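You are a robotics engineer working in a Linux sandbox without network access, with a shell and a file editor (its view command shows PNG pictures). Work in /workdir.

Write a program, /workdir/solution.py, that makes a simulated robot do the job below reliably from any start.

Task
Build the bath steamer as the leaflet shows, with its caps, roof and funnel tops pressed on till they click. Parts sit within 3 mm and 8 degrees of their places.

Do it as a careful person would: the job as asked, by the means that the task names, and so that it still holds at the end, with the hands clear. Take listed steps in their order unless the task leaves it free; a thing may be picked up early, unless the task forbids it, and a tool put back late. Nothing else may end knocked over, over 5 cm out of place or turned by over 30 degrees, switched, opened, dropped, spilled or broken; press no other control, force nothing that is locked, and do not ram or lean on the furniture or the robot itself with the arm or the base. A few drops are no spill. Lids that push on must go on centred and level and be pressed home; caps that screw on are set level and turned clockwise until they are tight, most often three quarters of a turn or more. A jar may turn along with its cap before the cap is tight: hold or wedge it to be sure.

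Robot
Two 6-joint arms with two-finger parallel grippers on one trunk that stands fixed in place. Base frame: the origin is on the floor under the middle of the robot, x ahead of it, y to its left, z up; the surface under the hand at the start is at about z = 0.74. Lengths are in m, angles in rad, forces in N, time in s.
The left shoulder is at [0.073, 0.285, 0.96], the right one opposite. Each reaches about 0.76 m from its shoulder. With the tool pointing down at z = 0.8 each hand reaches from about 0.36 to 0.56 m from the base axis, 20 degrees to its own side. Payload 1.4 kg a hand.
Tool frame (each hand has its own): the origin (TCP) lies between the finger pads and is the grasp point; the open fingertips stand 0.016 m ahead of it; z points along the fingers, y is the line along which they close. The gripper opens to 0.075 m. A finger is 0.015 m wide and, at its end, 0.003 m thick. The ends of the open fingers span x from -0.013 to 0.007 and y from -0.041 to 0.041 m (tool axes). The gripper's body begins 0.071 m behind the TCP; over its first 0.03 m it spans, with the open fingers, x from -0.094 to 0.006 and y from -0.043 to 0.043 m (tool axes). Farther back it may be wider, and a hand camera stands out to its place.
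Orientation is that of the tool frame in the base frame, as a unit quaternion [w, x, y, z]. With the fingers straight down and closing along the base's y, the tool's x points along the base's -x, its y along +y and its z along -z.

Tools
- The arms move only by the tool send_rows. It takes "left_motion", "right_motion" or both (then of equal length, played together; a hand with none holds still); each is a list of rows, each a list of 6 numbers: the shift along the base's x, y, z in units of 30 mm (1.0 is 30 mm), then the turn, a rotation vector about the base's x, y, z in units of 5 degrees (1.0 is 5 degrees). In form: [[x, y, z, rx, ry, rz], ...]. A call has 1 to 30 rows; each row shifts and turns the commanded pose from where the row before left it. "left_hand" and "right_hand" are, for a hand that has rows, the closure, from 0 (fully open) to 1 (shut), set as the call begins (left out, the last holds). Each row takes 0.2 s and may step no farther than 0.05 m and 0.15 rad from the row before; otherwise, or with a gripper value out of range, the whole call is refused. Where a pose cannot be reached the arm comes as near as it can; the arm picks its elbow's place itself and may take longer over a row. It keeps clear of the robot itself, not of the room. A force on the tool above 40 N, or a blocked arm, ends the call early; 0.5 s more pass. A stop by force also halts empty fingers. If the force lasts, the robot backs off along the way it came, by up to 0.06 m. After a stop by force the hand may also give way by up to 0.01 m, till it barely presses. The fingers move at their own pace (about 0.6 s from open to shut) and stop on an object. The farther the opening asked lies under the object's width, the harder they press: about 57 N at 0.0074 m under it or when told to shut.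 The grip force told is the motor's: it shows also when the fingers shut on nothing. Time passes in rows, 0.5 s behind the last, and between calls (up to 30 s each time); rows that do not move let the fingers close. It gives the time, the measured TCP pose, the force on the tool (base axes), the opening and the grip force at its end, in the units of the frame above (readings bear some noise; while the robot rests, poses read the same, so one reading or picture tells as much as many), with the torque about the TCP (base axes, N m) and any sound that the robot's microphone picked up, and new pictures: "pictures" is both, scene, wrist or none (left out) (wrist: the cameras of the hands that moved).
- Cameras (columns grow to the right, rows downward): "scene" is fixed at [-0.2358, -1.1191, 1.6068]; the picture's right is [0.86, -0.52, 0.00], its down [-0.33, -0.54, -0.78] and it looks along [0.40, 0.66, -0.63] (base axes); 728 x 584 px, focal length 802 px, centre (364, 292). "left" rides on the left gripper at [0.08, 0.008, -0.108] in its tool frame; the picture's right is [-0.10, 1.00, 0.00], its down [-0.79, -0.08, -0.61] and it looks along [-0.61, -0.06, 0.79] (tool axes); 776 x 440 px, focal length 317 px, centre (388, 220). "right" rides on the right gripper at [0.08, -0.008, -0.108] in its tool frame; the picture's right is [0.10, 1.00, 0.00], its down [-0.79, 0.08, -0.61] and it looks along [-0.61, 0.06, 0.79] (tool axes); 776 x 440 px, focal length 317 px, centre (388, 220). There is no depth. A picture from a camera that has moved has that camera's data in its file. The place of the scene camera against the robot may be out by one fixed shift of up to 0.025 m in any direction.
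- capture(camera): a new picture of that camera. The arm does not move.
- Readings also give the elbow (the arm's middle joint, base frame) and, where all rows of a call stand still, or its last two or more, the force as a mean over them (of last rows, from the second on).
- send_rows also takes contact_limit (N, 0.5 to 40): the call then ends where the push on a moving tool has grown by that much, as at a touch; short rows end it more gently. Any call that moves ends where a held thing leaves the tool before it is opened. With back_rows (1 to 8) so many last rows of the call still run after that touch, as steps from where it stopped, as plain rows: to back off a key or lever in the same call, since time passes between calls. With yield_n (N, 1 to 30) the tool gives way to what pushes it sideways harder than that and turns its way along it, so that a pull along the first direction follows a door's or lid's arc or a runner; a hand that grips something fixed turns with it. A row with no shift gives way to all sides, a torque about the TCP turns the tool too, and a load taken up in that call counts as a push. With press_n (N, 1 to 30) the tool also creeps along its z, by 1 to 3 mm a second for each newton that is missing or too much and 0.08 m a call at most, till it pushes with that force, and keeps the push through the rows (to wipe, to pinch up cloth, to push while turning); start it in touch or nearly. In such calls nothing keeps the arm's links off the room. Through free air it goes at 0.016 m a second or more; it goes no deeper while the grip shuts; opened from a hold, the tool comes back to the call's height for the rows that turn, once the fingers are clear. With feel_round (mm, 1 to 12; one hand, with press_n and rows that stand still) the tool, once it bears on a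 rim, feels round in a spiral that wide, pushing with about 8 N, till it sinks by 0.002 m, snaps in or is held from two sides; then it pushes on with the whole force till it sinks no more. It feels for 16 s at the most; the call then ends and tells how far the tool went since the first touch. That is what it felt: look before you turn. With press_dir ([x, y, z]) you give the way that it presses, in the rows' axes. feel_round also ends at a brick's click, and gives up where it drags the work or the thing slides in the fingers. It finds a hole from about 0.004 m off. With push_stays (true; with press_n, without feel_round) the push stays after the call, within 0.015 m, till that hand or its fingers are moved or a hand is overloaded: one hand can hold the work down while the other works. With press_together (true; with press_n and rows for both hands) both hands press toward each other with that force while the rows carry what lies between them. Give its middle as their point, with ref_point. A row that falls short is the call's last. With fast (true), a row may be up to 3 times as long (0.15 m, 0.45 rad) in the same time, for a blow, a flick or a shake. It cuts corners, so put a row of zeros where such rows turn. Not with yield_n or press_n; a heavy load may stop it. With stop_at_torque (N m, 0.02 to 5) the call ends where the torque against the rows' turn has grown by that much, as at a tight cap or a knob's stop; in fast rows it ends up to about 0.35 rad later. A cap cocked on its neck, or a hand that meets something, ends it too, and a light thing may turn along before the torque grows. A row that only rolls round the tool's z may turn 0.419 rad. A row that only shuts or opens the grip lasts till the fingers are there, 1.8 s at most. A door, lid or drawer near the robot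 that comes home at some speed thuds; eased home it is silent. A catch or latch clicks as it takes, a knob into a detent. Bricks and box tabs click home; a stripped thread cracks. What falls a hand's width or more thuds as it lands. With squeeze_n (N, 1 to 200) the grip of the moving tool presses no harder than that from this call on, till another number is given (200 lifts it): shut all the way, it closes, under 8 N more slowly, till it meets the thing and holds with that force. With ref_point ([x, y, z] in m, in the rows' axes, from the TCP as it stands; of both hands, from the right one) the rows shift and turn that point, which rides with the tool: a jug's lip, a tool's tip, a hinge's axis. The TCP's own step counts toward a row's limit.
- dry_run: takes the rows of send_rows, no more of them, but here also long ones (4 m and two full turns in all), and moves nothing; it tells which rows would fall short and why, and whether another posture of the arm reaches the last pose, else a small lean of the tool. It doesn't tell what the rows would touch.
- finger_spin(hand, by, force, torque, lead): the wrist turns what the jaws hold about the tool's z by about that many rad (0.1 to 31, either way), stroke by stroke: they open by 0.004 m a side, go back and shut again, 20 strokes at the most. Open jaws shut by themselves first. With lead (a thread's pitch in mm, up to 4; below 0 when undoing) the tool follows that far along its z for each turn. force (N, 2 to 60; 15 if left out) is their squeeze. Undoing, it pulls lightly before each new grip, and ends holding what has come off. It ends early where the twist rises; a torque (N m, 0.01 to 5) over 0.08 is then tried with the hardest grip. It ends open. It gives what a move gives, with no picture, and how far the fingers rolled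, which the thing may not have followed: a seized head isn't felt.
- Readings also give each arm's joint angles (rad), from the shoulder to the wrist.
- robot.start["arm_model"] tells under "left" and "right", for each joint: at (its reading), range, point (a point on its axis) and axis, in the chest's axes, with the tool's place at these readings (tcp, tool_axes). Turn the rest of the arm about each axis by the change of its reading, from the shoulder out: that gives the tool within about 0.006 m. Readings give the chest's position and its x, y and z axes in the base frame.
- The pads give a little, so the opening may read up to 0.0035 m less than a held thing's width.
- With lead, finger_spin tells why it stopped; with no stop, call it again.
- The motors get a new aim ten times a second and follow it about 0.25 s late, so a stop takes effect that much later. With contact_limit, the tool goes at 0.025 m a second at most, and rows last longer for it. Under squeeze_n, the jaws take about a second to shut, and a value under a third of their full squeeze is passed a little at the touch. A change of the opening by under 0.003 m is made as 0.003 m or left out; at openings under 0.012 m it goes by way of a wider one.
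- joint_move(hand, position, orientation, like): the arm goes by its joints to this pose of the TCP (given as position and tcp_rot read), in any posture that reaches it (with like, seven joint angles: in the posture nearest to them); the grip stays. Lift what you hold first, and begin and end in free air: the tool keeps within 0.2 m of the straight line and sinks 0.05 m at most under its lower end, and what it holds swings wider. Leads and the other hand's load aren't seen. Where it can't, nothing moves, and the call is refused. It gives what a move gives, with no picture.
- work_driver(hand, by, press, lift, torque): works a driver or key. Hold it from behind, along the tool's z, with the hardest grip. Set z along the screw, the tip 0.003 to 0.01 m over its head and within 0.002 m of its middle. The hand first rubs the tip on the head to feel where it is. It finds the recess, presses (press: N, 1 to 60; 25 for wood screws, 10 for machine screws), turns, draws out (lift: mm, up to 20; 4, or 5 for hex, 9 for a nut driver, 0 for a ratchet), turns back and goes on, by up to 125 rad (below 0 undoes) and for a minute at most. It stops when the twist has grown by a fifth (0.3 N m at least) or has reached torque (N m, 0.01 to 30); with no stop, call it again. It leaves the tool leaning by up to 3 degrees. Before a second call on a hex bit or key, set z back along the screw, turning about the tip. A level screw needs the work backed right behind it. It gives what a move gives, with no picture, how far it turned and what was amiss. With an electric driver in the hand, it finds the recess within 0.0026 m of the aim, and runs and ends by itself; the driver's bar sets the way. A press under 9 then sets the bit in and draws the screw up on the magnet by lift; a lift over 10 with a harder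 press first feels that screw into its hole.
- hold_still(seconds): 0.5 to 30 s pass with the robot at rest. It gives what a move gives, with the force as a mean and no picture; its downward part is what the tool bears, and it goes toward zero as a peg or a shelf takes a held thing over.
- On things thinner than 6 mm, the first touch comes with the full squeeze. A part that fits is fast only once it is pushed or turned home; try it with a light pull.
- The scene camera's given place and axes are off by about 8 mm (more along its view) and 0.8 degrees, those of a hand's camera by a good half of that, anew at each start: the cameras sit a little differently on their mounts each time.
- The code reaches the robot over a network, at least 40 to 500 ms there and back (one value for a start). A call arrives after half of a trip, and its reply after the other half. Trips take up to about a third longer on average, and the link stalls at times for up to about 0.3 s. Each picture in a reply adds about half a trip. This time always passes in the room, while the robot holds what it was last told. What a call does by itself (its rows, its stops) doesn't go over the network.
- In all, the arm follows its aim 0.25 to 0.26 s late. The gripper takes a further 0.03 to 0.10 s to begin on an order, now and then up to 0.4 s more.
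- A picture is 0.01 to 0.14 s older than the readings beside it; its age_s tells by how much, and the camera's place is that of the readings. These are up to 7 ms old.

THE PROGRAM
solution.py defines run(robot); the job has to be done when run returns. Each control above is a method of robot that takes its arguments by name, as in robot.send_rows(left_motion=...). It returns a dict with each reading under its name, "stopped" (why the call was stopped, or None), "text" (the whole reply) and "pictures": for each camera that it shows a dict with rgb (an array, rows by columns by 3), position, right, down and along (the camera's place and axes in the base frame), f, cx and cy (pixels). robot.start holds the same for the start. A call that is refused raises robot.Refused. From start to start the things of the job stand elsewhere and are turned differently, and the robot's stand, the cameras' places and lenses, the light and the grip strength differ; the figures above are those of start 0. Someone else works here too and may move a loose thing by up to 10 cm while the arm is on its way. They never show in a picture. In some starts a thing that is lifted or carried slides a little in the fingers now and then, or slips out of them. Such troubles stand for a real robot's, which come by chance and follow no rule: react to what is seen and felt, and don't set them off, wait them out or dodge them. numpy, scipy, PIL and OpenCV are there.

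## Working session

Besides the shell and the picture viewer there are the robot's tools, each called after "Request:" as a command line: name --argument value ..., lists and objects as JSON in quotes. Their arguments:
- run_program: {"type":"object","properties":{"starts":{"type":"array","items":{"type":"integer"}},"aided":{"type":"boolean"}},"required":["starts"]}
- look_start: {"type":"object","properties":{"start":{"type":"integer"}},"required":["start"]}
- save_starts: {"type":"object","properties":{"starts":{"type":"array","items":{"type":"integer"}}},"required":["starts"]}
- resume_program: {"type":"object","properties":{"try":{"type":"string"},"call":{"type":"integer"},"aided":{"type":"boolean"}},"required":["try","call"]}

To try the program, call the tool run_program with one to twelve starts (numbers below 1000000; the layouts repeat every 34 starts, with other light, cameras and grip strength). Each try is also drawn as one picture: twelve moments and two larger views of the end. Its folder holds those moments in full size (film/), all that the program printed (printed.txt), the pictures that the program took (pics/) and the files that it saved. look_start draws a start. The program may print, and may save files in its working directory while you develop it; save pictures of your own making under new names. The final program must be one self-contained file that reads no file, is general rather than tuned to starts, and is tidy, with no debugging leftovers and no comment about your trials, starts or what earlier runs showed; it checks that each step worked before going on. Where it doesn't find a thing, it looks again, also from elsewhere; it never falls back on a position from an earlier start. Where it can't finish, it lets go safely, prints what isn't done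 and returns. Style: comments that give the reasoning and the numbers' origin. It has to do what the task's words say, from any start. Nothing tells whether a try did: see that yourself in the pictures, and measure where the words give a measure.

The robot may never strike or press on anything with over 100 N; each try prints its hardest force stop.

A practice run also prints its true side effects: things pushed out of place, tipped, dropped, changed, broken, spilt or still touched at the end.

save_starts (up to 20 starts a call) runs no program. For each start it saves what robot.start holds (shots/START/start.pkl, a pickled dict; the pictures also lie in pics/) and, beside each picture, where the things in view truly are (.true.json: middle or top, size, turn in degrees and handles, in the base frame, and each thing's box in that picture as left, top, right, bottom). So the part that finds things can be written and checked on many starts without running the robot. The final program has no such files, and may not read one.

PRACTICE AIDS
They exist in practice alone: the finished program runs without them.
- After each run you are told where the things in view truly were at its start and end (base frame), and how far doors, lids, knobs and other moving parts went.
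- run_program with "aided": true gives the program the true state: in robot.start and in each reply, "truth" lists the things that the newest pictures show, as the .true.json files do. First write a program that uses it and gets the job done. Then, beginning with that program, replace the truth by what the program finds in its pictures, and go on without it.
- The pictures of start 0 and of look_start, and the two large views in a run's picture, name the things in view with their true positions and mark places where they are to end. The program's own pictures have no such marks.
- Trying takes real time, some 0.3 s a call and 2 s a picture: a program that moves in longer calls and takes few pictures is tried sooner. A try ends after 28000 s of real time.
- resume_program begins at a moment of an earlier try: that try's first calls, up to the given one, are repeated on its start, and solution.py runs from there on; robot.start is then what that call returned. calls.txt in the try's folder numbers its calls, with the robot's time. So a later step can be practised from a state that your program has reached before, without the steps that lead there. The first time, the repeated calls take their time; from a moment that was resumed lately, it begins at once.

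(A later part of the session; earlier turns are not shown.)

Request:
run_program --starts '[14,21,18,19,20,22,24,25,27,28,30,31]'

```text
start 14: the program ran to its end; ended at 1102 s after 553 calls; force stops 0; side effects: none; picture: runs/024_start14/film.png
truly, at the start (base frame, m): steamer hull middle [0.405, -0.052, 0.806], turned -94.0 degrees; paddle wheel middle [0.371, 0.379, 0.766], turned -33.0 degrees; saloon middle [0.527, 0.191, 0.755], turned 101.0 degrees; upper deck middle [0.323, 0.233, 0.753], turned -150.0 degrees; wheelhouse middle [0.25, -0.21, 0.757], turned -65.0 degrees; lifebuoy middle [0.277, 0.003, 0.745], turned -99.0 degrees; red funnel ring middle [0.464, -0.268, 0.748], turned -9.0 degrees; blue funnel ring middle [0.277, -0.13, 0.748], turned 136.0 degrees; white funnel ring middle [0.465, -0.389, 0.748], turned 42.0 degrees; white funnel ring middle [0.518, -0.364, 0.748], turned -90.0 degrees; blue funnel ring middle [0.537, -0.083, 0.748], turned -140.0 degrees; red funnel ring middle [0.271, -0.508, 0.748], turned -17.0 degrees; toy captain middle [0.512, -0.225, 0.763], turned -128.0 degrees; toy sailor middle [0.256, -0.376, 0.763], turned -84.0 degrees; mast middle [0.322, -0.365, 0.788], turned 85.0 degrees; bearing cap middle [0.44, 0.285, 0.746], turned 90.0 degrees
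truly, at the end (base frame, m): steamer hull middle [0.405, -0.051, 0.806], turned -94.0 degrees; paddle wheel middle [0.416, 0.1, 0.78], turned -94.0 degrees; saloon middle [0.407, -0.024, 0.791], turned 86.0 degrees; upper deck middle [0.407, -0.026, 0.819], turned -93.0 degrees; wheelhouse middle [0.404, -0.089, 0.832], turned 86.0 degrees; lifebuoy middle [0.412, 0.04, 0.82], turned 85.0 degrees; red funnel ring middle [0.406, -0.048, 0.855], turned -104.0 degrees; white funnel ring middle [0.409, 0.001, 0.839], turned -28.0 degrees; white funnel ring middle [0.406, -0.048, 0.839], turned 50.0 degrees; blue funnel ring middle [0.409, 0.001, 0.855], turned 126.0 degrees; red funnel ring middle [0.409, 0.001, 0.823], turned 164.0 degrees; toy captain middle [0.376, -0.141, 0.799], turned -89.0 degrees; toy sailor middle [0.422, -0.145, 0.799], turned -157.0 degrees; mast middle [0.397, -0.173, 0.824], turned -93.0 degrees; bearing cap middle [0.378, 0.102, 0.792], turned 179.0 degrees; bearing cap middle [0.454, 0.097, 0.792], turned -165.0 degrees

start 21: the program ran to its end; ended at 1319 s after 668 calls; force stops 0; side effects: none; picture: runs/024_start21/film.png
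truly, at the start (base frame, m): steamer hull middle [0.476, -0.102, 0.806], turned -107.0 degrees; paddle wheel middle [0.607, 0.264, 0.766], turned 15.0 degrees; saloon middle [0.732, 0.291, 0.755], turned -101.0 degrees; upper deck middle [0.652, 0.042, 0.753], turned 98.0 degrees; wheelhouse middle [0.347, 0.401, 0.757], turned 72.0 degrees; lifebuoy middle [0.37, 0.106, 0.745], turned 160.0 degrees; red funnel ring middle [0.589, -0.319, 0.748], turned 171.0 degrees; blue funnel ring middle [0.33, -0.228, 0.748], turned 74.0 degrees; white funnel ring middle [0.403, -0.396, 0.748], turned 40.0 degrees; white funnel ring middle [0.43, -0.491, 0.748], turned -62.0 degrees; blue funnel ring middle [0.672, -0.098, 0.748], turned -158.0 degrees; red funnel ring middle [0.648, -0.191, 0.748], turned -79.0 degrees; toy captain middle [0.604, -0.165, 0.763], turned -6.0 degrees; toy sailor middle [0.48, -0.303, 0.763], turned -61.0 degrees; mast middle [0.342, -0.152, 0.788], turned 101.0 degrees; bearing cap middle [0.52, 0.296, 0.746], turned -162.0 degrees
truly, at the end (base frame, m): steamer hull middle [0.464, -0.091, 0.806], turned -118.0 degrees; paddle wheel middle [0.533, 0.044, 0.78], turned 62.0 degrees; saloon middle [0.477, -0.066, 0.791], turned 63.0 degrees; upper deck middle [0.475, -0.069, 0.819], turned -117.0 degrees; wheelhouse middle [0.447, -0.126, 0.832], turned -165.0 degrees; lifebuoy middle [0.505, -0.008, 0.82], turned 165.0 degrees; white funnel ring middle [0.488, -0.043, 0.839], turned -179.0 degrees; white funnel ring middle [0.465, -0.088, 0.839], turned 143.0 degrees; blue funnel ring middle [0.488, -0.043, 0.855], turned -140.0 degrees; red funnel ring middle [0.466, -0.088, 0.855], turned -87.0 degrees; toy captain middle [0.401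, -0.162, 0.799], turned -130.0 degrees; toy sailor middle [0.441, -0.183, 0.799], turned 168.0 degrees; mast middle [0.407, -0.2, 0.824], turned -117.0 degrees; bearing cap middle [0.5, 0.06, 0.792], turned -5.0 degrees; bearing cap middle [0.567, 0.025, 0.792], turned 83.0 degrees; wheelhouse roof middle [0.447, -0.126, 0.851], turned -90.0 degrees

start 18: the program ran to its end; ended at 930 s after 488 calls; force stops 0; side effects: none; picture: runs/024_start18/film.png
truly, at the start (base frame, m): steamer hull middle [0.456, -0.143, 0.806], turned -88.0 degrees; paddle wheel middle [0.341, 0.165, 0.766], turned 168.0 degrees; saloon middle [0.481, 0.14, 0.755], turned 96.0 degrees; upper deck middle [0.502, 0.323, 0.753], turned 11.0 degrees; wheelhouse middle [0.573, -0.15, 0.757], turned -174.0 degrees; lifebuoy middle [0.31, -0.024, 0.745], turned -86.0 degrees; red funnel ring middle [0.368, -0.471, 0.748], turned 164.0 degrees; blue funnel ring middle [0.618, -0.218, 0.748], turned -39.0 degrees; white funnel ring middle [0.6, -0.319, 0.748], turned -169.0 degrees; white funnel ring middle [0.599, -0.526, 0.748], turned 150.0 degrees; blue funnel ring middle [0.476, -0.377, 0.748], turned -125.0 degrees; red funnel ring middle [0.464, -0.492, 0.748], turned 122.0 degrees; toy captain middle [0.363, -0.036, 0.763], turned -119.0 degrees; toy sailor middle [0.412, -0.433, 0.763], turned -91.0 degrees; mast middle [0.259, -0.395, 0.788], turned 68.0 degrees; bearing cap middle [0.41, 0.235, 0.746], turned -87.0 degrees
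truly, at the end (base frame, m): steamer hull middle [0.456, -0.143, 0.806], turned -90.0 degrees; paddle wheel middle [0.456, 0.007, 0.78], turned 91.0 degrees; saloon middle [0.456, -0.116, 0.791], turned 90.0 degrees; upper deck middle [0.456, -0.118, 0.819], turned -90.0 degrees; wheelhouse middle [0.455, -0.181, 0.832], turned -94.0 degrees; lifebuoy middle [0.456, -0.052, 0.82], turned -73.0 degrees; red funnel ring middle [0.456, -0.09, 0.823], turned -28.0 degrees; blue funnel ring middle [0.455, -0.091, 0.855], turned -45.0 degrees; white funnel ring middle [0.456, -0.091, 0.839], turned 146.0 degrees; blue funnel ring middle [0.456, -0.14, 0.823], turned 8.0 degrees; red funnel ring middle [0.455, -0.141, 0.855], turned 88.0 degrees; toy captain middle [0.433, -0.236, 0.799], turned 171.0 degrees; toy sailor middle [0.48, -0.236, 0.799], turned -136.0 degrees; mast middle [0.456, -0.266, 0.824], turned -89.0 degrees; bearing cap middle [0.493, 0.008, 0.792], turned -2.0 degrees; wheelhouse roof middle [0.455, -0.181, 0.851], turned -54.0 degrees

start 19: the program ran to its end; ended at 1166 s after 592 calls; force stops 0; side effects: none; picture: runs/024_start19/film.png
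truly, at the start (base frame, m): steamer hull middle [0.503, -0.108, 0.806], turned -90.0 degrees; paddle wheel middle [0.725, 0.226, 0.766], turned -147.0 degrees; saloon middle [0.654, 0.038, 0.755], turned 76.0 degrees; upper deck middle [0.403, 0.271, 0.753], turned -90.0 degrees; wheelhouse middle [0.527, 0.172, 0.757], turned 101.0 degrees; lifebuoy middle [0.328, -0.132, 0.745], turned -69.0 degrees; red funnel ring middle [0.527, -0.413, 0.748], turned -115.0 degrees; blue funnel ring middle [0.669, -0.193, 0.748], turned -63.0 degrees; white funnel ring middle [0.318, -0.28, 0.748], turned -33.0 degrees; white funnel ring middle [0.665, -0.269, 0.748], turned -86.0 degrees; blue funnel ring middle [0.37, -0.201, 0.748], turned -41.0 degrees; red funnel ring middle [0.617, -0.086, 0.748], turned -157.0 degrees; toy captain middle [0.398, -0.407, 0.763], turned 102.0 degrees; toy sailor middle [0.374, 0.048, 0.763], turned -138.0 degrees; mast middle [0.58, -0.406, 0.788], turned -180.0 degrees; bearing cap middle [0.583, 0.257, 0.746], turned -119.0 degrees
truly, at the end (base frame, m): steamer hull middle [0.503, -0.108, 0.806], turned -92.0 degrees; paddle wheel middle [0.509, 0.042, 0.78], turned 88.0 degrees; saloon middle [0.505, -0.081, 0.791], turned -92.0 degrees; upper deck middle [0.504, -0.083, 0.819], turned -92.0 degrees; wheelhouse middle [0.503, -0.146, 0.832], turned 117.0 degrees; lifebuoy middle [0.505, -0.016, 0.82], turned -113.0 degrees; red funnel ring middle [0.505, -0.055, 0.823], turned -72.0 degrees; blue funnel ring middle [0.505, -0.055, 0.855], turned -55.0 degrees; white funnel ring middle [0.505, -0.055, 0.839], turned -102.0 degrees; white funnel ring middle [0.503, -0.105, 0.839], turned -72.0 degrees; blue funnel ring middle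 [0.503, -0.105, 0.823], turned 55.0 degrees; red funnel ring middle [0.503, -0.105, 0.855], turned 118.0 degrees; toy captain middle [0.477, -0.2, 0.799], turned 145.0 degrees; toy sailor middle [0.523, -0.201, 0.799], turned -107.0 degrees; mast middle [0.499, -0.231, 0.824], turned -91.0 degrees; bearing cap middle [0.546, 0.041, 0.792], turned -178.0 degrees

start 20: the program ran to its end; ended at 1008 s after 520 calls; force stops 0; side effects: none; picture: runs/024_start20/film.png
truly, at the start (base frame, m): steamer hull middle [0.503, -0.158, 0.806], turned -90.0 degrees; paddle wheel middle [0.651, 0.106, 0.766], turned -1.0 degrees; saloon middle [0.646, 0.258, 0.755], turned 59.0 degrees; upper deck middle [0.382, 0.178, 0.753], turned -124.0 degrees; wheelhouse middle [0.348, -0.175, 0.757], turned 57.0 degrees; lifebuoy middle [0.396, -0.325, 0.745], turned -54.0 degrees; red funnel ring middle [0.342, -0.477, 0.748], turned 69.0 degrees; blue funnel ring middle [0.43, -0.579, 0.748], turned -156.0 degrees; white funnel ring middle [0.355, -0.589, 0.748], turned 74.0 degrees; white funnel ring middle [0.479, -0.418, 0.748], turned 37.0 degrees; blue funnel ring middle [0.376, -0.115, 0.748], turned -46.0 degrees; red funnel ring middle [0.607, -0.299, 0.748], turned -109.0 degrees; toy captain middle [0.634, -0.254, 0.763], turned -61.0 degrees; toy sailor middle [0.549, -0.388, 0.763], turned 131.0 degrees; mast middle [0.454, -0.524, 0.788], turned 34.0 degrees; bearing cap middle [0.317, -0.074, 0.746], turned -78.0 degrees
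truly, at the end (base frame, m): steamer hull middle [0.497, -0.155, 0.806], turned -94.0 degrees; paddle wheel middle [0.507, -0.004, 0.78], turned -93.0 degrees; saloon middle [0.5, -0.127, 0.791], turned -94.0 degrees; upper deck middle [0.499, -0.13, 0.819], turned -93.0 degrees; wheelhouse middle [0.496, -0.193, 0.832], turned -142.0 degrees; lifebuoy middle [0.503, -0.063, 0.82], turned 13.0 degrees; red funnel ring middle [0.501, -0.102, 0.823], turned -106.0 degrees; blue funnel ring middle [0.501, -0.102, 0.855], turned 100.0 degrees; white funnel ring middle [0.501, -0.102, 0.839], turned 54.0 degrees; white funnel ring middle [0.498, -0.152, 0.839], turned -136.0 degrees; blue funnel ring middle [0.498, -0.152, 0.823], turned -148.0 degrees; red funnel ring middle [0.498, -0.152, 0.855], turned -134.0 degrees; toy captain middle [0.469, -0.245, 0.799], turned -113.0 degrees; toy sailor middle [0.515, -0.248, 0.799], turned -102.0 degrees; mast middle [0.489, -0.278, 0.824], turned -94.0 degrees; bearing cap middle [0.47, -0.001, 0.792], turned -107.0 degrees

start 22: the program ran to its end; ended at 1060 s after 540 calls; force stops 0; side effects: none; picture: runs/024_start22/film.png
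truly, at the start (base frame, m): steamer hull middle [0.469, 0.015, 0.806], turned -82.0 degrees; paddle wheel middle [0.308, 0.244, 0.766], turned -161.0 degrees; saloon middle [0.31, -0.017, 0.755], turned -101.0 degrees; upper deck middle [0.333, 0.446, 0.753], turned 136.0 degrees; wheelhouse middle [0.334, 0.145, 0.757], turned 87.0 degrees; lifebuoy middle [0.4, -0.346, 0.745], turned -53.0 degrees; red funnel ring middle [0.273, -0.186, 0.748], turned 0.0 degrees; blue funnel ring middle [0.299, -0.139, 0.748], turned 118.0 degrees; white funnel ring middle [0.531, -0.47, 0.748], turned -136.0 degrees; white funnel ring middle [0.339, -0.462, 0.748], turned -170.0 degrees; blue funnel ring middle [0.323, -0.532, 0.748], turned -126.0 degrees; red funnel ring middle [0.599, -0.085, 0.748], turned -168.0 degrees; toy captain middle [0.522, -0.284, 0.763], turned 7.0 degrees; toy sailor middle [0.453, -0.246, 0.763], turned -54.0 degrees; mast middle [0.588, -0.277, 0.788], turned -97.0 degrees; bearing cap middle [0.421, 0.269, 0.746], turned -116.0 degrees
truly, at the end (base frame, m): steamer hull middle [0.471, 0.015, 0.806], turned -83.0 degrees; paddle wheel middle [0.452, 0.164, 0.78], turned 97.0 degrees; saloon middle [0.467, 0.043, 0.791], turned -82.0 degrees; upper deck middle [0.467, 0.04, 0.819], turned -81.0 degrees; wheelhouse middle [0.478, -0.022, 0.832], turned 162.0 degrees; lifebuoy middle [0.457, 0.106, 0.82], turned -47.0 degrees; red funnel ring middle [0.464, 0.068, 0.823], turned 75.0 degrees; blue funnel ring middle [0.471, 0.019, 0.823], turned -130.0 degrees; white funnel ring middle [0.47, 0.019, 0.839], turned 50.0 degrees; white funnel ring middle [0.464, 0.068, 0.839], turned 170.0 degrees; blue funnel ring middle [0.464, 0.068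, 0.855], turned 63.0 degrees; red funnel ring middle [0.47, 0.019, 0.855], turned 170.0 degrees; toy captain middle [0.46, -0.079, 0.799], turned 42.0 degrees; toy sailor middle [0.505, -0.073, 0.799], turned -97.0 degrees; mast middle [0.486, -0.107, 0.824], turned -81.0 degrees; bearing cap middle [0.489, 0.17, 0.792], turned 2.0 degrees

start 24: the program ran to its end; ended at 3148 s after 1012 calls; force stops 0; side effects: none; picture: runs/024_start24/film.png
truly, at the start (base frame, m): steamer hull middle [0.503, -0.158, 0.806], turned -90.0 degrees; paddle wheel middle [0.4, 0.275, 0.766], turned 13.0 degrees; saloon middle [0.634, 0.043, 0.755], turned -58.0 degrees; upper deck middle [0.371, 0.115, 0.753], turned 94.0 degrees; wheelhouse middle [0.408, -0.073, 0.757], turned 140.0 degrees; lifebuoy middle [0.407, -0.246, 0.745], turned 59.0 degrees; red funnel ring middle [0.514, -0.449, 0.748], turned 13.0 degrees; blue funnel ring middle [0.629, -0.305, 0.748], turned 177.0 degrees; white funnel ring middle [0.589, -0.192, 0.748], turned -27.0 degrees; white funnel ring middle [0.606, -0.395, 0.748], turned 40.0 degrees; blue funnel ring middle [0.408, -0.135, 0.748], turned -114.0 degrees; red funnel ring middle [0.671, -0.369, 0.748], turned 171.0 degrees; toy captain middle [0.44, -0.498, 0.763], turned 53.0 degrees; toy sailor middle [0.391, -0.338, 0.763], turned -154.0 degrees; mast middle [0.332, -0.266, 0.788], turned -83.0 degrees; bearing cap middle [0.592, 0.219, 0.746], turned 71.0 degrees
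truly, at the end (base frame, m): steamer hull middle [0.499, -0.157, 0.806], turned -93.0 degrees; paddle wheel middle [0.509, -0.007, 0.78], turned -93.0 degrees; saloon middle [0.501, -0.13, 0.791], turned -93.0 degrees; upper deck middle [0.501, -0.132, 0.819], turned -94.0 degrees; wheelhouse middle [0.496, -0.196, 0.832], turned -85.0 degrees; lifebuoy middle [0.505, -0.065, 0.82], turned 54.0 degrees; red funnel ring middle [0.502, -0.104, 0.823], turned 20.0 degrees; blue funnel ring middle [0.502, -0.104, 0.855], turned -152.0 degrees; white funnel ring middle [0.502, -0.104, 0.839], turned -60.0 degrees; white funnel ring middle [0.499, -0.154, 0.839], turned 44.0 degrees; blue funnel ring middle [0.499, -0.154, 0.823], turned 139.0 degrees; red funnel ring middle [0.499, -0.154, 0.855], turned -97.0 degrees; toy captain middle [0.47, -0.248, 0.799], turned 31.0 degrees; toy sailor middle [0.516, -0.25, 0.799], turned -151.0 degrees; mast middle [0.492, -0.28, 0.824], turned -95.0 degrees; bearing cap middle [0.546, -0.009, 0.792], turned 5.0 degrees

start 25: the program ran to its end; ended at 1122 s after 585 calls; force stops 0; side effects: none; picture: runs/024_start25/film.png
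truly, at the start (base frame, m): steamer hull middle [0.469, -0.156, 0.806], turned 92.0 degrees; paddle wheel middle [0.577, 0.363, 0.766], turned -77.0 degrees; saloon middle [0.589, 0.138, 0.755], turned -67.0 degrees; upper deck middle [0.463, 0.229, 0.753], turned -96.0 degrees; wheelhouse middle [0.442, 0.051, 0.757], turned 134.0 degrees; lifebuoy middle [0.405, -0.48, 0.745], turned -39.0 degrees; red funnel ring middle [0.375, -0.404, 0.748], turned 158.0 degrees; blue funnel ring middle [0.581, -0.324, 0.748], turned -40.0 degrees; white funnel ring middle [0.688, -0.389, 0.748], turned -138.0 degrees; white funnel ring middle [0.652, -0.437, 0.748], turned -98.0 degrees; blue funnel ring middle [0.341, -0.151, 0.748], turned 33.0 degrees; red funnel ring middle [0.457, -0.366, 0.748], turned -6.0 degrees; toy captain middle [0.606, -0.271, 0.763], turned -37.0 degrees; toy sailor middle [0.377, -0.204, 0.763], turned -42.0 degrees; mast middle [0.523, -0.481, 0.788], turned -117.0 degrees; bearing cap middle [0.382, 0.171, 0.746], turned -101.0 degrees
truly, at the end (base frame, m): steamer hull middle [0.462, -0.157, 0.806], turned 96.0 degrees; paddle wheel middle [0.476, -0.308, 0.78], turned -84.0 degrees; saloon middle [0.465, -0.185, 0.791], turned -85.0 degrees; upper deck middle [0.464, -0.181, 0.819], turned 96.0 degrees; wheelhouse middle [0.456, -0.118, 0.832], turned 129.0 degrees; lifebuoy middle [0.471, -0.248, 0.82], turned -136.0 degrees; red funnel ring middle [0.462, -0.16, 0.855], turned 119.0 degrees; blue funnel ring middle [0.467, -0.21, 0.855], turned 68.0 degrees; white funnel ring middle [0.462, -0.16, 0.839], turned -31.0 degrees; white funnel ring middle [0.467, -0.21, 0.839], turned -100.0 degrees; blue funnel ring middle [0.461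, -0.16, 0.823], turned 120.0 degrees; red funnel ring middle [0.467, -0.21, 0.823], turned 159.0 degrees; toy captain middle [0.475, -0.063, 0.799], turned 160.0 degrees; toy sailor middle [0.43, -0.067, 0.799], turned -5.0 degrees; mast middle [0.45, -0.034, 0.824], turned 99.0 degrees; bearing cap middle [0.514, -0.304, 0.792], turned -166.0 degrees

start 27: the program ran to its end; ended at 1163 s after 516 calls; force stops 0; side effects: none; picture: runs/024_start27/film.png
truly, at the start (base frame, m): steamer hull middle [0.426, -0.25, 0.806], turned -92.0 degrees; paddle wheel middle [0.43, 0.014, 0.766], turned -82.0 degrees; saloon middle [0.57, 0.161, 0.755], turned -64.0 degrees; upper deck middle [0.288, -0.103, 0.753], turned 111.0 degrees; wheelhouse middle [0.287, 0.113, 0.757], turned -84.0 degrees; lifebuoy middle [0.642, -0.198, 0.745], turned 125.0 degrees; red funnel ring middle [0.492, -0.553, 0.748], turned -137.0 degrees; blue funnel ring middle [0.281, -0.334, 0.748], turned 113.0 degrees; white funnel ring middle [0.515, -0.197, 0.748], turned 43.0 degrees; white funnel ring middle [0.397, -0.474, 0.748], turned -119.0 degrees; blue funnel ring middle [0.48, -0.464, 0.748], turned 141.0 degrees; red funnel ring middle [0.327, -0.572, 0.748], turned -151.0 degrees; toy captain middle [0.343, -0.479, 0.763], turned -2.0 degrees; toy sailor middle [0.332, -0.256, 0.763], turned 142.0 degrees; mast middle [0.435, -0.576, 0.788], turned 133.0 degrees; bearing cap middle [0.311, 0.029, 0.746], turned -49.0 degrees
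truly, at the end (base frame, m): steamer hull middle [0.428, -0.254, 0.806], turned -93.0 degrees; paddle wheel middle [0.434, -0.103, 0.78], turned -93.0 degrees; saloon middle [0.429, -0.225, 0.791], turned 87.0 degrees; upper deck middle [0.429, -0.229, 0.819], turned -92.0 degrees; wheelhouse middle [0.427, -0.292, 0.832], turned 32.0 degrees; lifebuoy middle [0.433, -0.162, 0.82], turned 33.0 degrees; red funnel ring middle [0.428, -0.251, 0.855], turned 60.0 degrees; white funnel ring middle [0.429, -0.251, 0.839], turned 82.0 degrees; white funnel ring middle [0.431, -0.201, 0.839], turned -161.0 degrees; blue funnel ring middle [0.431, -0.201, 0.855], turned -101.0 degrees; red funnel ring middle [0.431, -0.201, 0.823], turned -51.0 degrees; toy captain middle [0.402, -0.346, 0.799], turned -35.0 degrees; toy sailor middle [0.448, -0.347, 0.799], turned -106.0 degrees; mast middle [0.423, -0.377, 0.824], turned -91.0 degrees; bearing cap middle [0.473, -0.105, 0.792], turned -76.0 degrees; bearing cap middle [0.397, -0.101, 0.792], turned -157.0 degrees

start 28: the program ran to its end; ended at 1067 s after 499 calls; force stops 0; side effects: none; picture: runs/024_start28/film.png
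truly, at the start (base frame, m): steamer hull middle [0.449, -0.137, 0.806], turned -90.0 degrees; paddle wheel middle [0.533, 0.177, 0.766], turned -57.0 degrees; saloon middle [0.469, 0.39, 0.755], turned -1.0 degrees; upper deck middle [0.333, 0.141, 0.753], turned -83.0 degrees; wheelhouse middle [0.259, 0.13, 0.757], turned 93.0 degrees; lifebuoy middle [0.459, 0.073, 0.745], turned -111.0 degrees; red funnel ring middle [0.327, -0.328, 0.748], turned 155.0 degrees; blue funnel ring middle [0.445, -0.457, 0.748], turned -37.0 degrees; white funnel ring middle [0.318, -0.584, 0.748], turned 103.0 degrees; white funnel ring middle [0.404, -0.513, 0.748], turned 77.0 degrees; blue funnel ring middle [0.345, -0.434, 0.748], turned 133.0 degrees; red funnel ring middle [0.292, -0.46, 0.748], turned -36.0 degrees; toy captain middle [0.601, -0.103, 0.763], turned -89.0 degrees; toy sailor middle [0.54, -0.33, 0.763], turned 118.0 degrees; mast middle [0.317, -0.024, 0.788], turned 88.0 degrees; bearing cap middle [0.341, -0.088, 0.746], turned -20.0 degrees
truly, at the end (base frame, m): steamer hull middle [0.448, -0.135, 0.806], turned -91.0 degrees; paddle wheel middle [0.452, 0.016, 0.78], turned -91.0 degrees; saloon middle [0.449, -0.106, 0.791], turned -92.0 degrees; upper deck middle [0.449, -0.11, 0.819], turned -91.0 degrees; wheelhouse middle [0.448, -0.172, 0.832], turned 113.0 degrees; lifebuoy middle [0.451, -0.043, 0.82], turned -93.0 degrees; red funnel ring middle [0.449, -0.081, 0.823], turned -70.0 degrees; blue funnel ring middle [0.449, -0.081, 0.855], turned 153.0 degrees; white funnel ring middle [0.448, -0.132, 0.839], turned 53.0 degrees; white funnel ring middle [0.449, -0.081, 0.839], turned 25.0 degrees; blue funnel ring middle [0.448,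 -0.132, 0.823], turned -67.0 degrees; red funnel ring middle [0.448, -0.131, 0.855], turned 70.0 degrees; toy captain middle [0.422, -0.226, 0.799], turned -158.0 degrees; toy sailor middle [0.469, -0.227, 0.799], turned 36.0 degrees; mast middle [0.445, -0.257, 0.824], turned -91.0 degrees; bearing cap middle [0.489, 0.015, 0.792], turned -136.0 degrees

start 30: the program ran to its end; ended at 957 s after 524 calls; force stops 0; side effects: none; picture: runs/024_start30/film.png
truly, at the start (base frame, m): steamer hull middle [0.433, -0.108, 0.806], turned -96.0 degrees; paddle wheel middle [0.557, 0.222, 0.766], turned 16.0 degrees; saloon middle [0.48, 0.341, 0.755], turned 9.0 degrees; upper deck middle [0.282, 0.028, 0.753], turned 100.0 degrees; wheelhouse middle [0.3, -0.257, 0.757], turned -75.0 degrees; lifebuoy middle [0.277, -0.46, 0.745], turned -88.0 degrees; red funnel ring middle [0.592, -0.048, 0.748], turned 146.0 degrees; blue funnel ring middle [0.505, -0.519, 0.748], turned -140.0 degrees; white funnel ring middle [0.224, -0.449, 0.748], turned -99.0 degrees; white funnel ring middle [0.607, -0.362, 0.748], turned 143.0 degrees; blue funnel ring middle [0.331, -0.111, 0.748], turned -105.0 degrees; red funnel ring middle [0.466, -0.375, 0.748], turned -13.0 degrees; toy captain middle [0.237, -0.231, 0.763], turned -105.0 degrees; toy sailor middle [0.347, -0.406, 0.763], turned -136.0 degrees; mast middle [0.536, -0.318, 0.788], turned 4.0 degrees; bearing cap middle [0.445, 0.178, 0.746], turned -172.0 degrees
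truly, at the end (base frame, m): steamer hull middle [0.433, -0.107, 0.806], turned -96.0 degrees; paddle wheel middle [0.449, 0.042, 0.78], turned -96.0 degrees; saloon middle [0.437, -0.079, 0.791], turned -96.0 degrees; upper deck middle [0.436, -0.082, 0.819], turned -96.0 degrees; wheelhouse middle [0.429, -0.145, 0.832], turned 4.0 degrees; lifebuoy middle [0.444, -0.015, 0.82], turned 49.0 degrees; red funnel ring middle [0.433, -0.104, 0.855], turned 78.0 degrees; blue funnel ring middle [0.439, -0.055, 0.855], turned -76.0 degrees; white funnel ring middle [0.439, -0.054, 0.839], turned -19.0 degrees; white funnel ring middle [0.433, -0.104, 0.839], turned 99.0 degrees; blue funnel ring middle [0.434, -0.105, 0.823], turned 159.0 degrees; red funnel ring middle [0.439, -0.054, 0.823], turned 83.0 degrees; toy captain middle [0.4, -0.196, 0.799], turned -74.0 degrees; toy sailor middle [0.447, -0.201, 0.799], turned 179.0 degrees; mast middle [0.419, -0.229, 0.824], turned -96.0 degrees; bearing cap middle [0.487, 0.039, 0.792], turned -75.0 degrees

start 31: the program ran to its end; ended at 1211 s after 590 calls; force stops 0; side effects: none; picture: runs/024_start31/film.png
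truly, at the start (base frame, m): steamer hull middle [0.453, -0.098, 0.806], turned -89.0 degrees; paddle wheel middle [0.589, 0.048, 0.766], turned -180.0 degrees; saloon middle [0.56, 0.216, 0.755], turned 85.0 degrees; upper deck middle [0.31, 0.214, 0.753], turned 78.0 degrees; wheelhouse middle [0.326, -0.328, 0.757], turned 63.0 degrees; lifebuoy middle [0.331, 0.052, 0.745], turned 88.0 degrees; red funnel ring middle [0.475, -0.372, 0.748], turned 60.0 degrees; blue funnel ring middle [0.576, -0.307, 0.748], turned 29.0 degrees; white funnel ring middle [0.408, -0.34, 0.748], turned -132.0 degrees; white funnel ring middle [0.302, -0.413, 0.748], turned 26.0 degrees; blue funnel ring middle [0.271, -0.346, 0.748], turned -73.0 degrees; red funnel ring middle [0.316, -0.267, 0.748], turned -69.0 degrees; toy captain middle [0.57, -0.177, 0.763], turned -51.0 degrees; toy sailor middle [0.731, -0.373, 0.763], turned 158.0 degrees; mast middle [0.383, -0.554, 0.788], turned -179.0 degrees; bearing cap middle [0.294, -0.07, 0.746], turned -71.0 degrees
truly, at the end (base frame, m): steamer hull middle [0.453, -0.098, 0.806], turned -90.0 degrees; paddle wheel middle [0.453, 0.053, 0.78], turned 91.0 degrees; saloon middle [0.454, -0.07, 0.791], turned 90.0 degrees; upper deck middle [0.453, -0.073, 0.819], turned -91.0 degrees; wheelhouse middle [0.452, -0.136, 0.832], turned -95.0 degrees; lifebuoy middle [0.454, -0.006, 0.82], turned 104.0 degrees; red funnel ring middle [0.453, -0.044, 0.823], turned -156.0 degrees; blue funnel ring middle [0.454, -0.045, 0.855], turned 175.0 degrees; white funnel ring middle [0.453, -0.045, 0.839], turned 145.0 degrees; white funnel ring middle [0.453, -0.095, 0.839], turned 14.0 degrees; blue funnel ring middle [0.453,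 -0.094, 0.823], turned 83.0 degrees; red funnel ring middle [0.453, -0.095, 0.855], turned 33.0 degrees; toy captain middle [0.431, -0.19, 0.799], turned -159.0 degrees; toy sailor middle [0.477, -0.19, 0.799], turned 159.0 degrees; mast middle [0.454, -0.221, 0.824], turned -90.0 degrees; bearing cap middle [0.415, 0.053, 0.792], turned -143.0 degrees
```

```bash
cd /workdir && cat lg.sh && ls runs | tail -30 && N=40 ./lg.sh runs/024_start24
```

```text
for d in "$@"; do echo "== $d"; sed -n '/^missing/,$p' $d/log.txt > /tmp/l.txt; [ -s /tmp/l.txt ] || cp $d/log.txt /tmp/l.txt; grep -v -E "^  (h|p|at|width|hold|sits|look|resettle) |deck votes|snap|stops so far|^shifted" /tmp/l.txt | awk '/ True call /{last=$0; next} {if(last) print last; last=""; print}' | cut -c1-170 | head -${N:-40}; done
020_start29
020_start33
020_start5
020_start8
021_start33
022_start33
023_start10
023_start11
023_start12
023_start13
023_start14
023_start15
023_start16
023_start17
023_start21
023_start38
023_start39
023_start9
024_start14
024_start18
024_start19
024_start20
024_start21
024_start22
024_start24
024_start25
024_start27
024_start28
024_start30
024_start31
== runs/024_start24
missing [saloon]
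cap left 0.50 True call 67 [15, 15]
TROUBLE 127 the saloon can't be found
TROUBLE 168 the saloon can't be found
TROUBLE 209 the saloon can't be found
TROUBLE 250 the saloon can't be found
TROUBLE 291 the saloon can't be found
TROUBLE 332 the saloon can't be found
TROUBLE 373 the saloon can't be found
TROUBLE 414 the saloon can't be found
TROUBLE 455 the saloon can't be found
TROUBLE 496 the saloon can't be found
TROUBLE 537 the saloon can't be found
TROUBLE 578 the saloon can't be found
glimpse saloon 0.85 [652.8  23.4 740. ] 1.00
found saloon 0.68 [643.8  24.9 740. ] 1.00
saloon left 5.75 True call 585 [54, 54]
deck left 3.10 False call 607 [8, 8]
red ring right 1.38 True call 647 [15, 15]
lost red ring
found red ring 0.75 [ 422.3 -415.3  740. ] 1.00
TROUBLE 651 the red ring isn't where it was
mast right 0.68 True call 913 [15, 15]
inspect mast [ 0.3 -0.3 -0.1 -0.1  0.1 -1.9] 0
lifebuoy right 3.50 True call 938 [14, 15]
inspect lifebuoy [ 0.4  0.7  1.   0.1 -1.4 -0. ] 0
sailor right 2.78 True call 963 [8, 8]
inspect mast [ 1.1 -0.3  0.1  0.   0.3 -1.5] 0
inspect sailor [ 0.9 -0.4 -0.1 -0.7  0.4 -0. ] 0
captain right 2.79 True call 987 [34, 34]
TURNED 32.00
inspect mast [ 1.  -0.4  0.1  0.1  0.3 -1.2] 0
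inspect sailor [ 0.3 -0.2 -0.1 -0.4  1.  -0. ] 0
inspect captain [ 0.  -0.1  0.3  0.6  0.3  0. ] 0
real 3721.11 cpu 441.39 calls 1012
```

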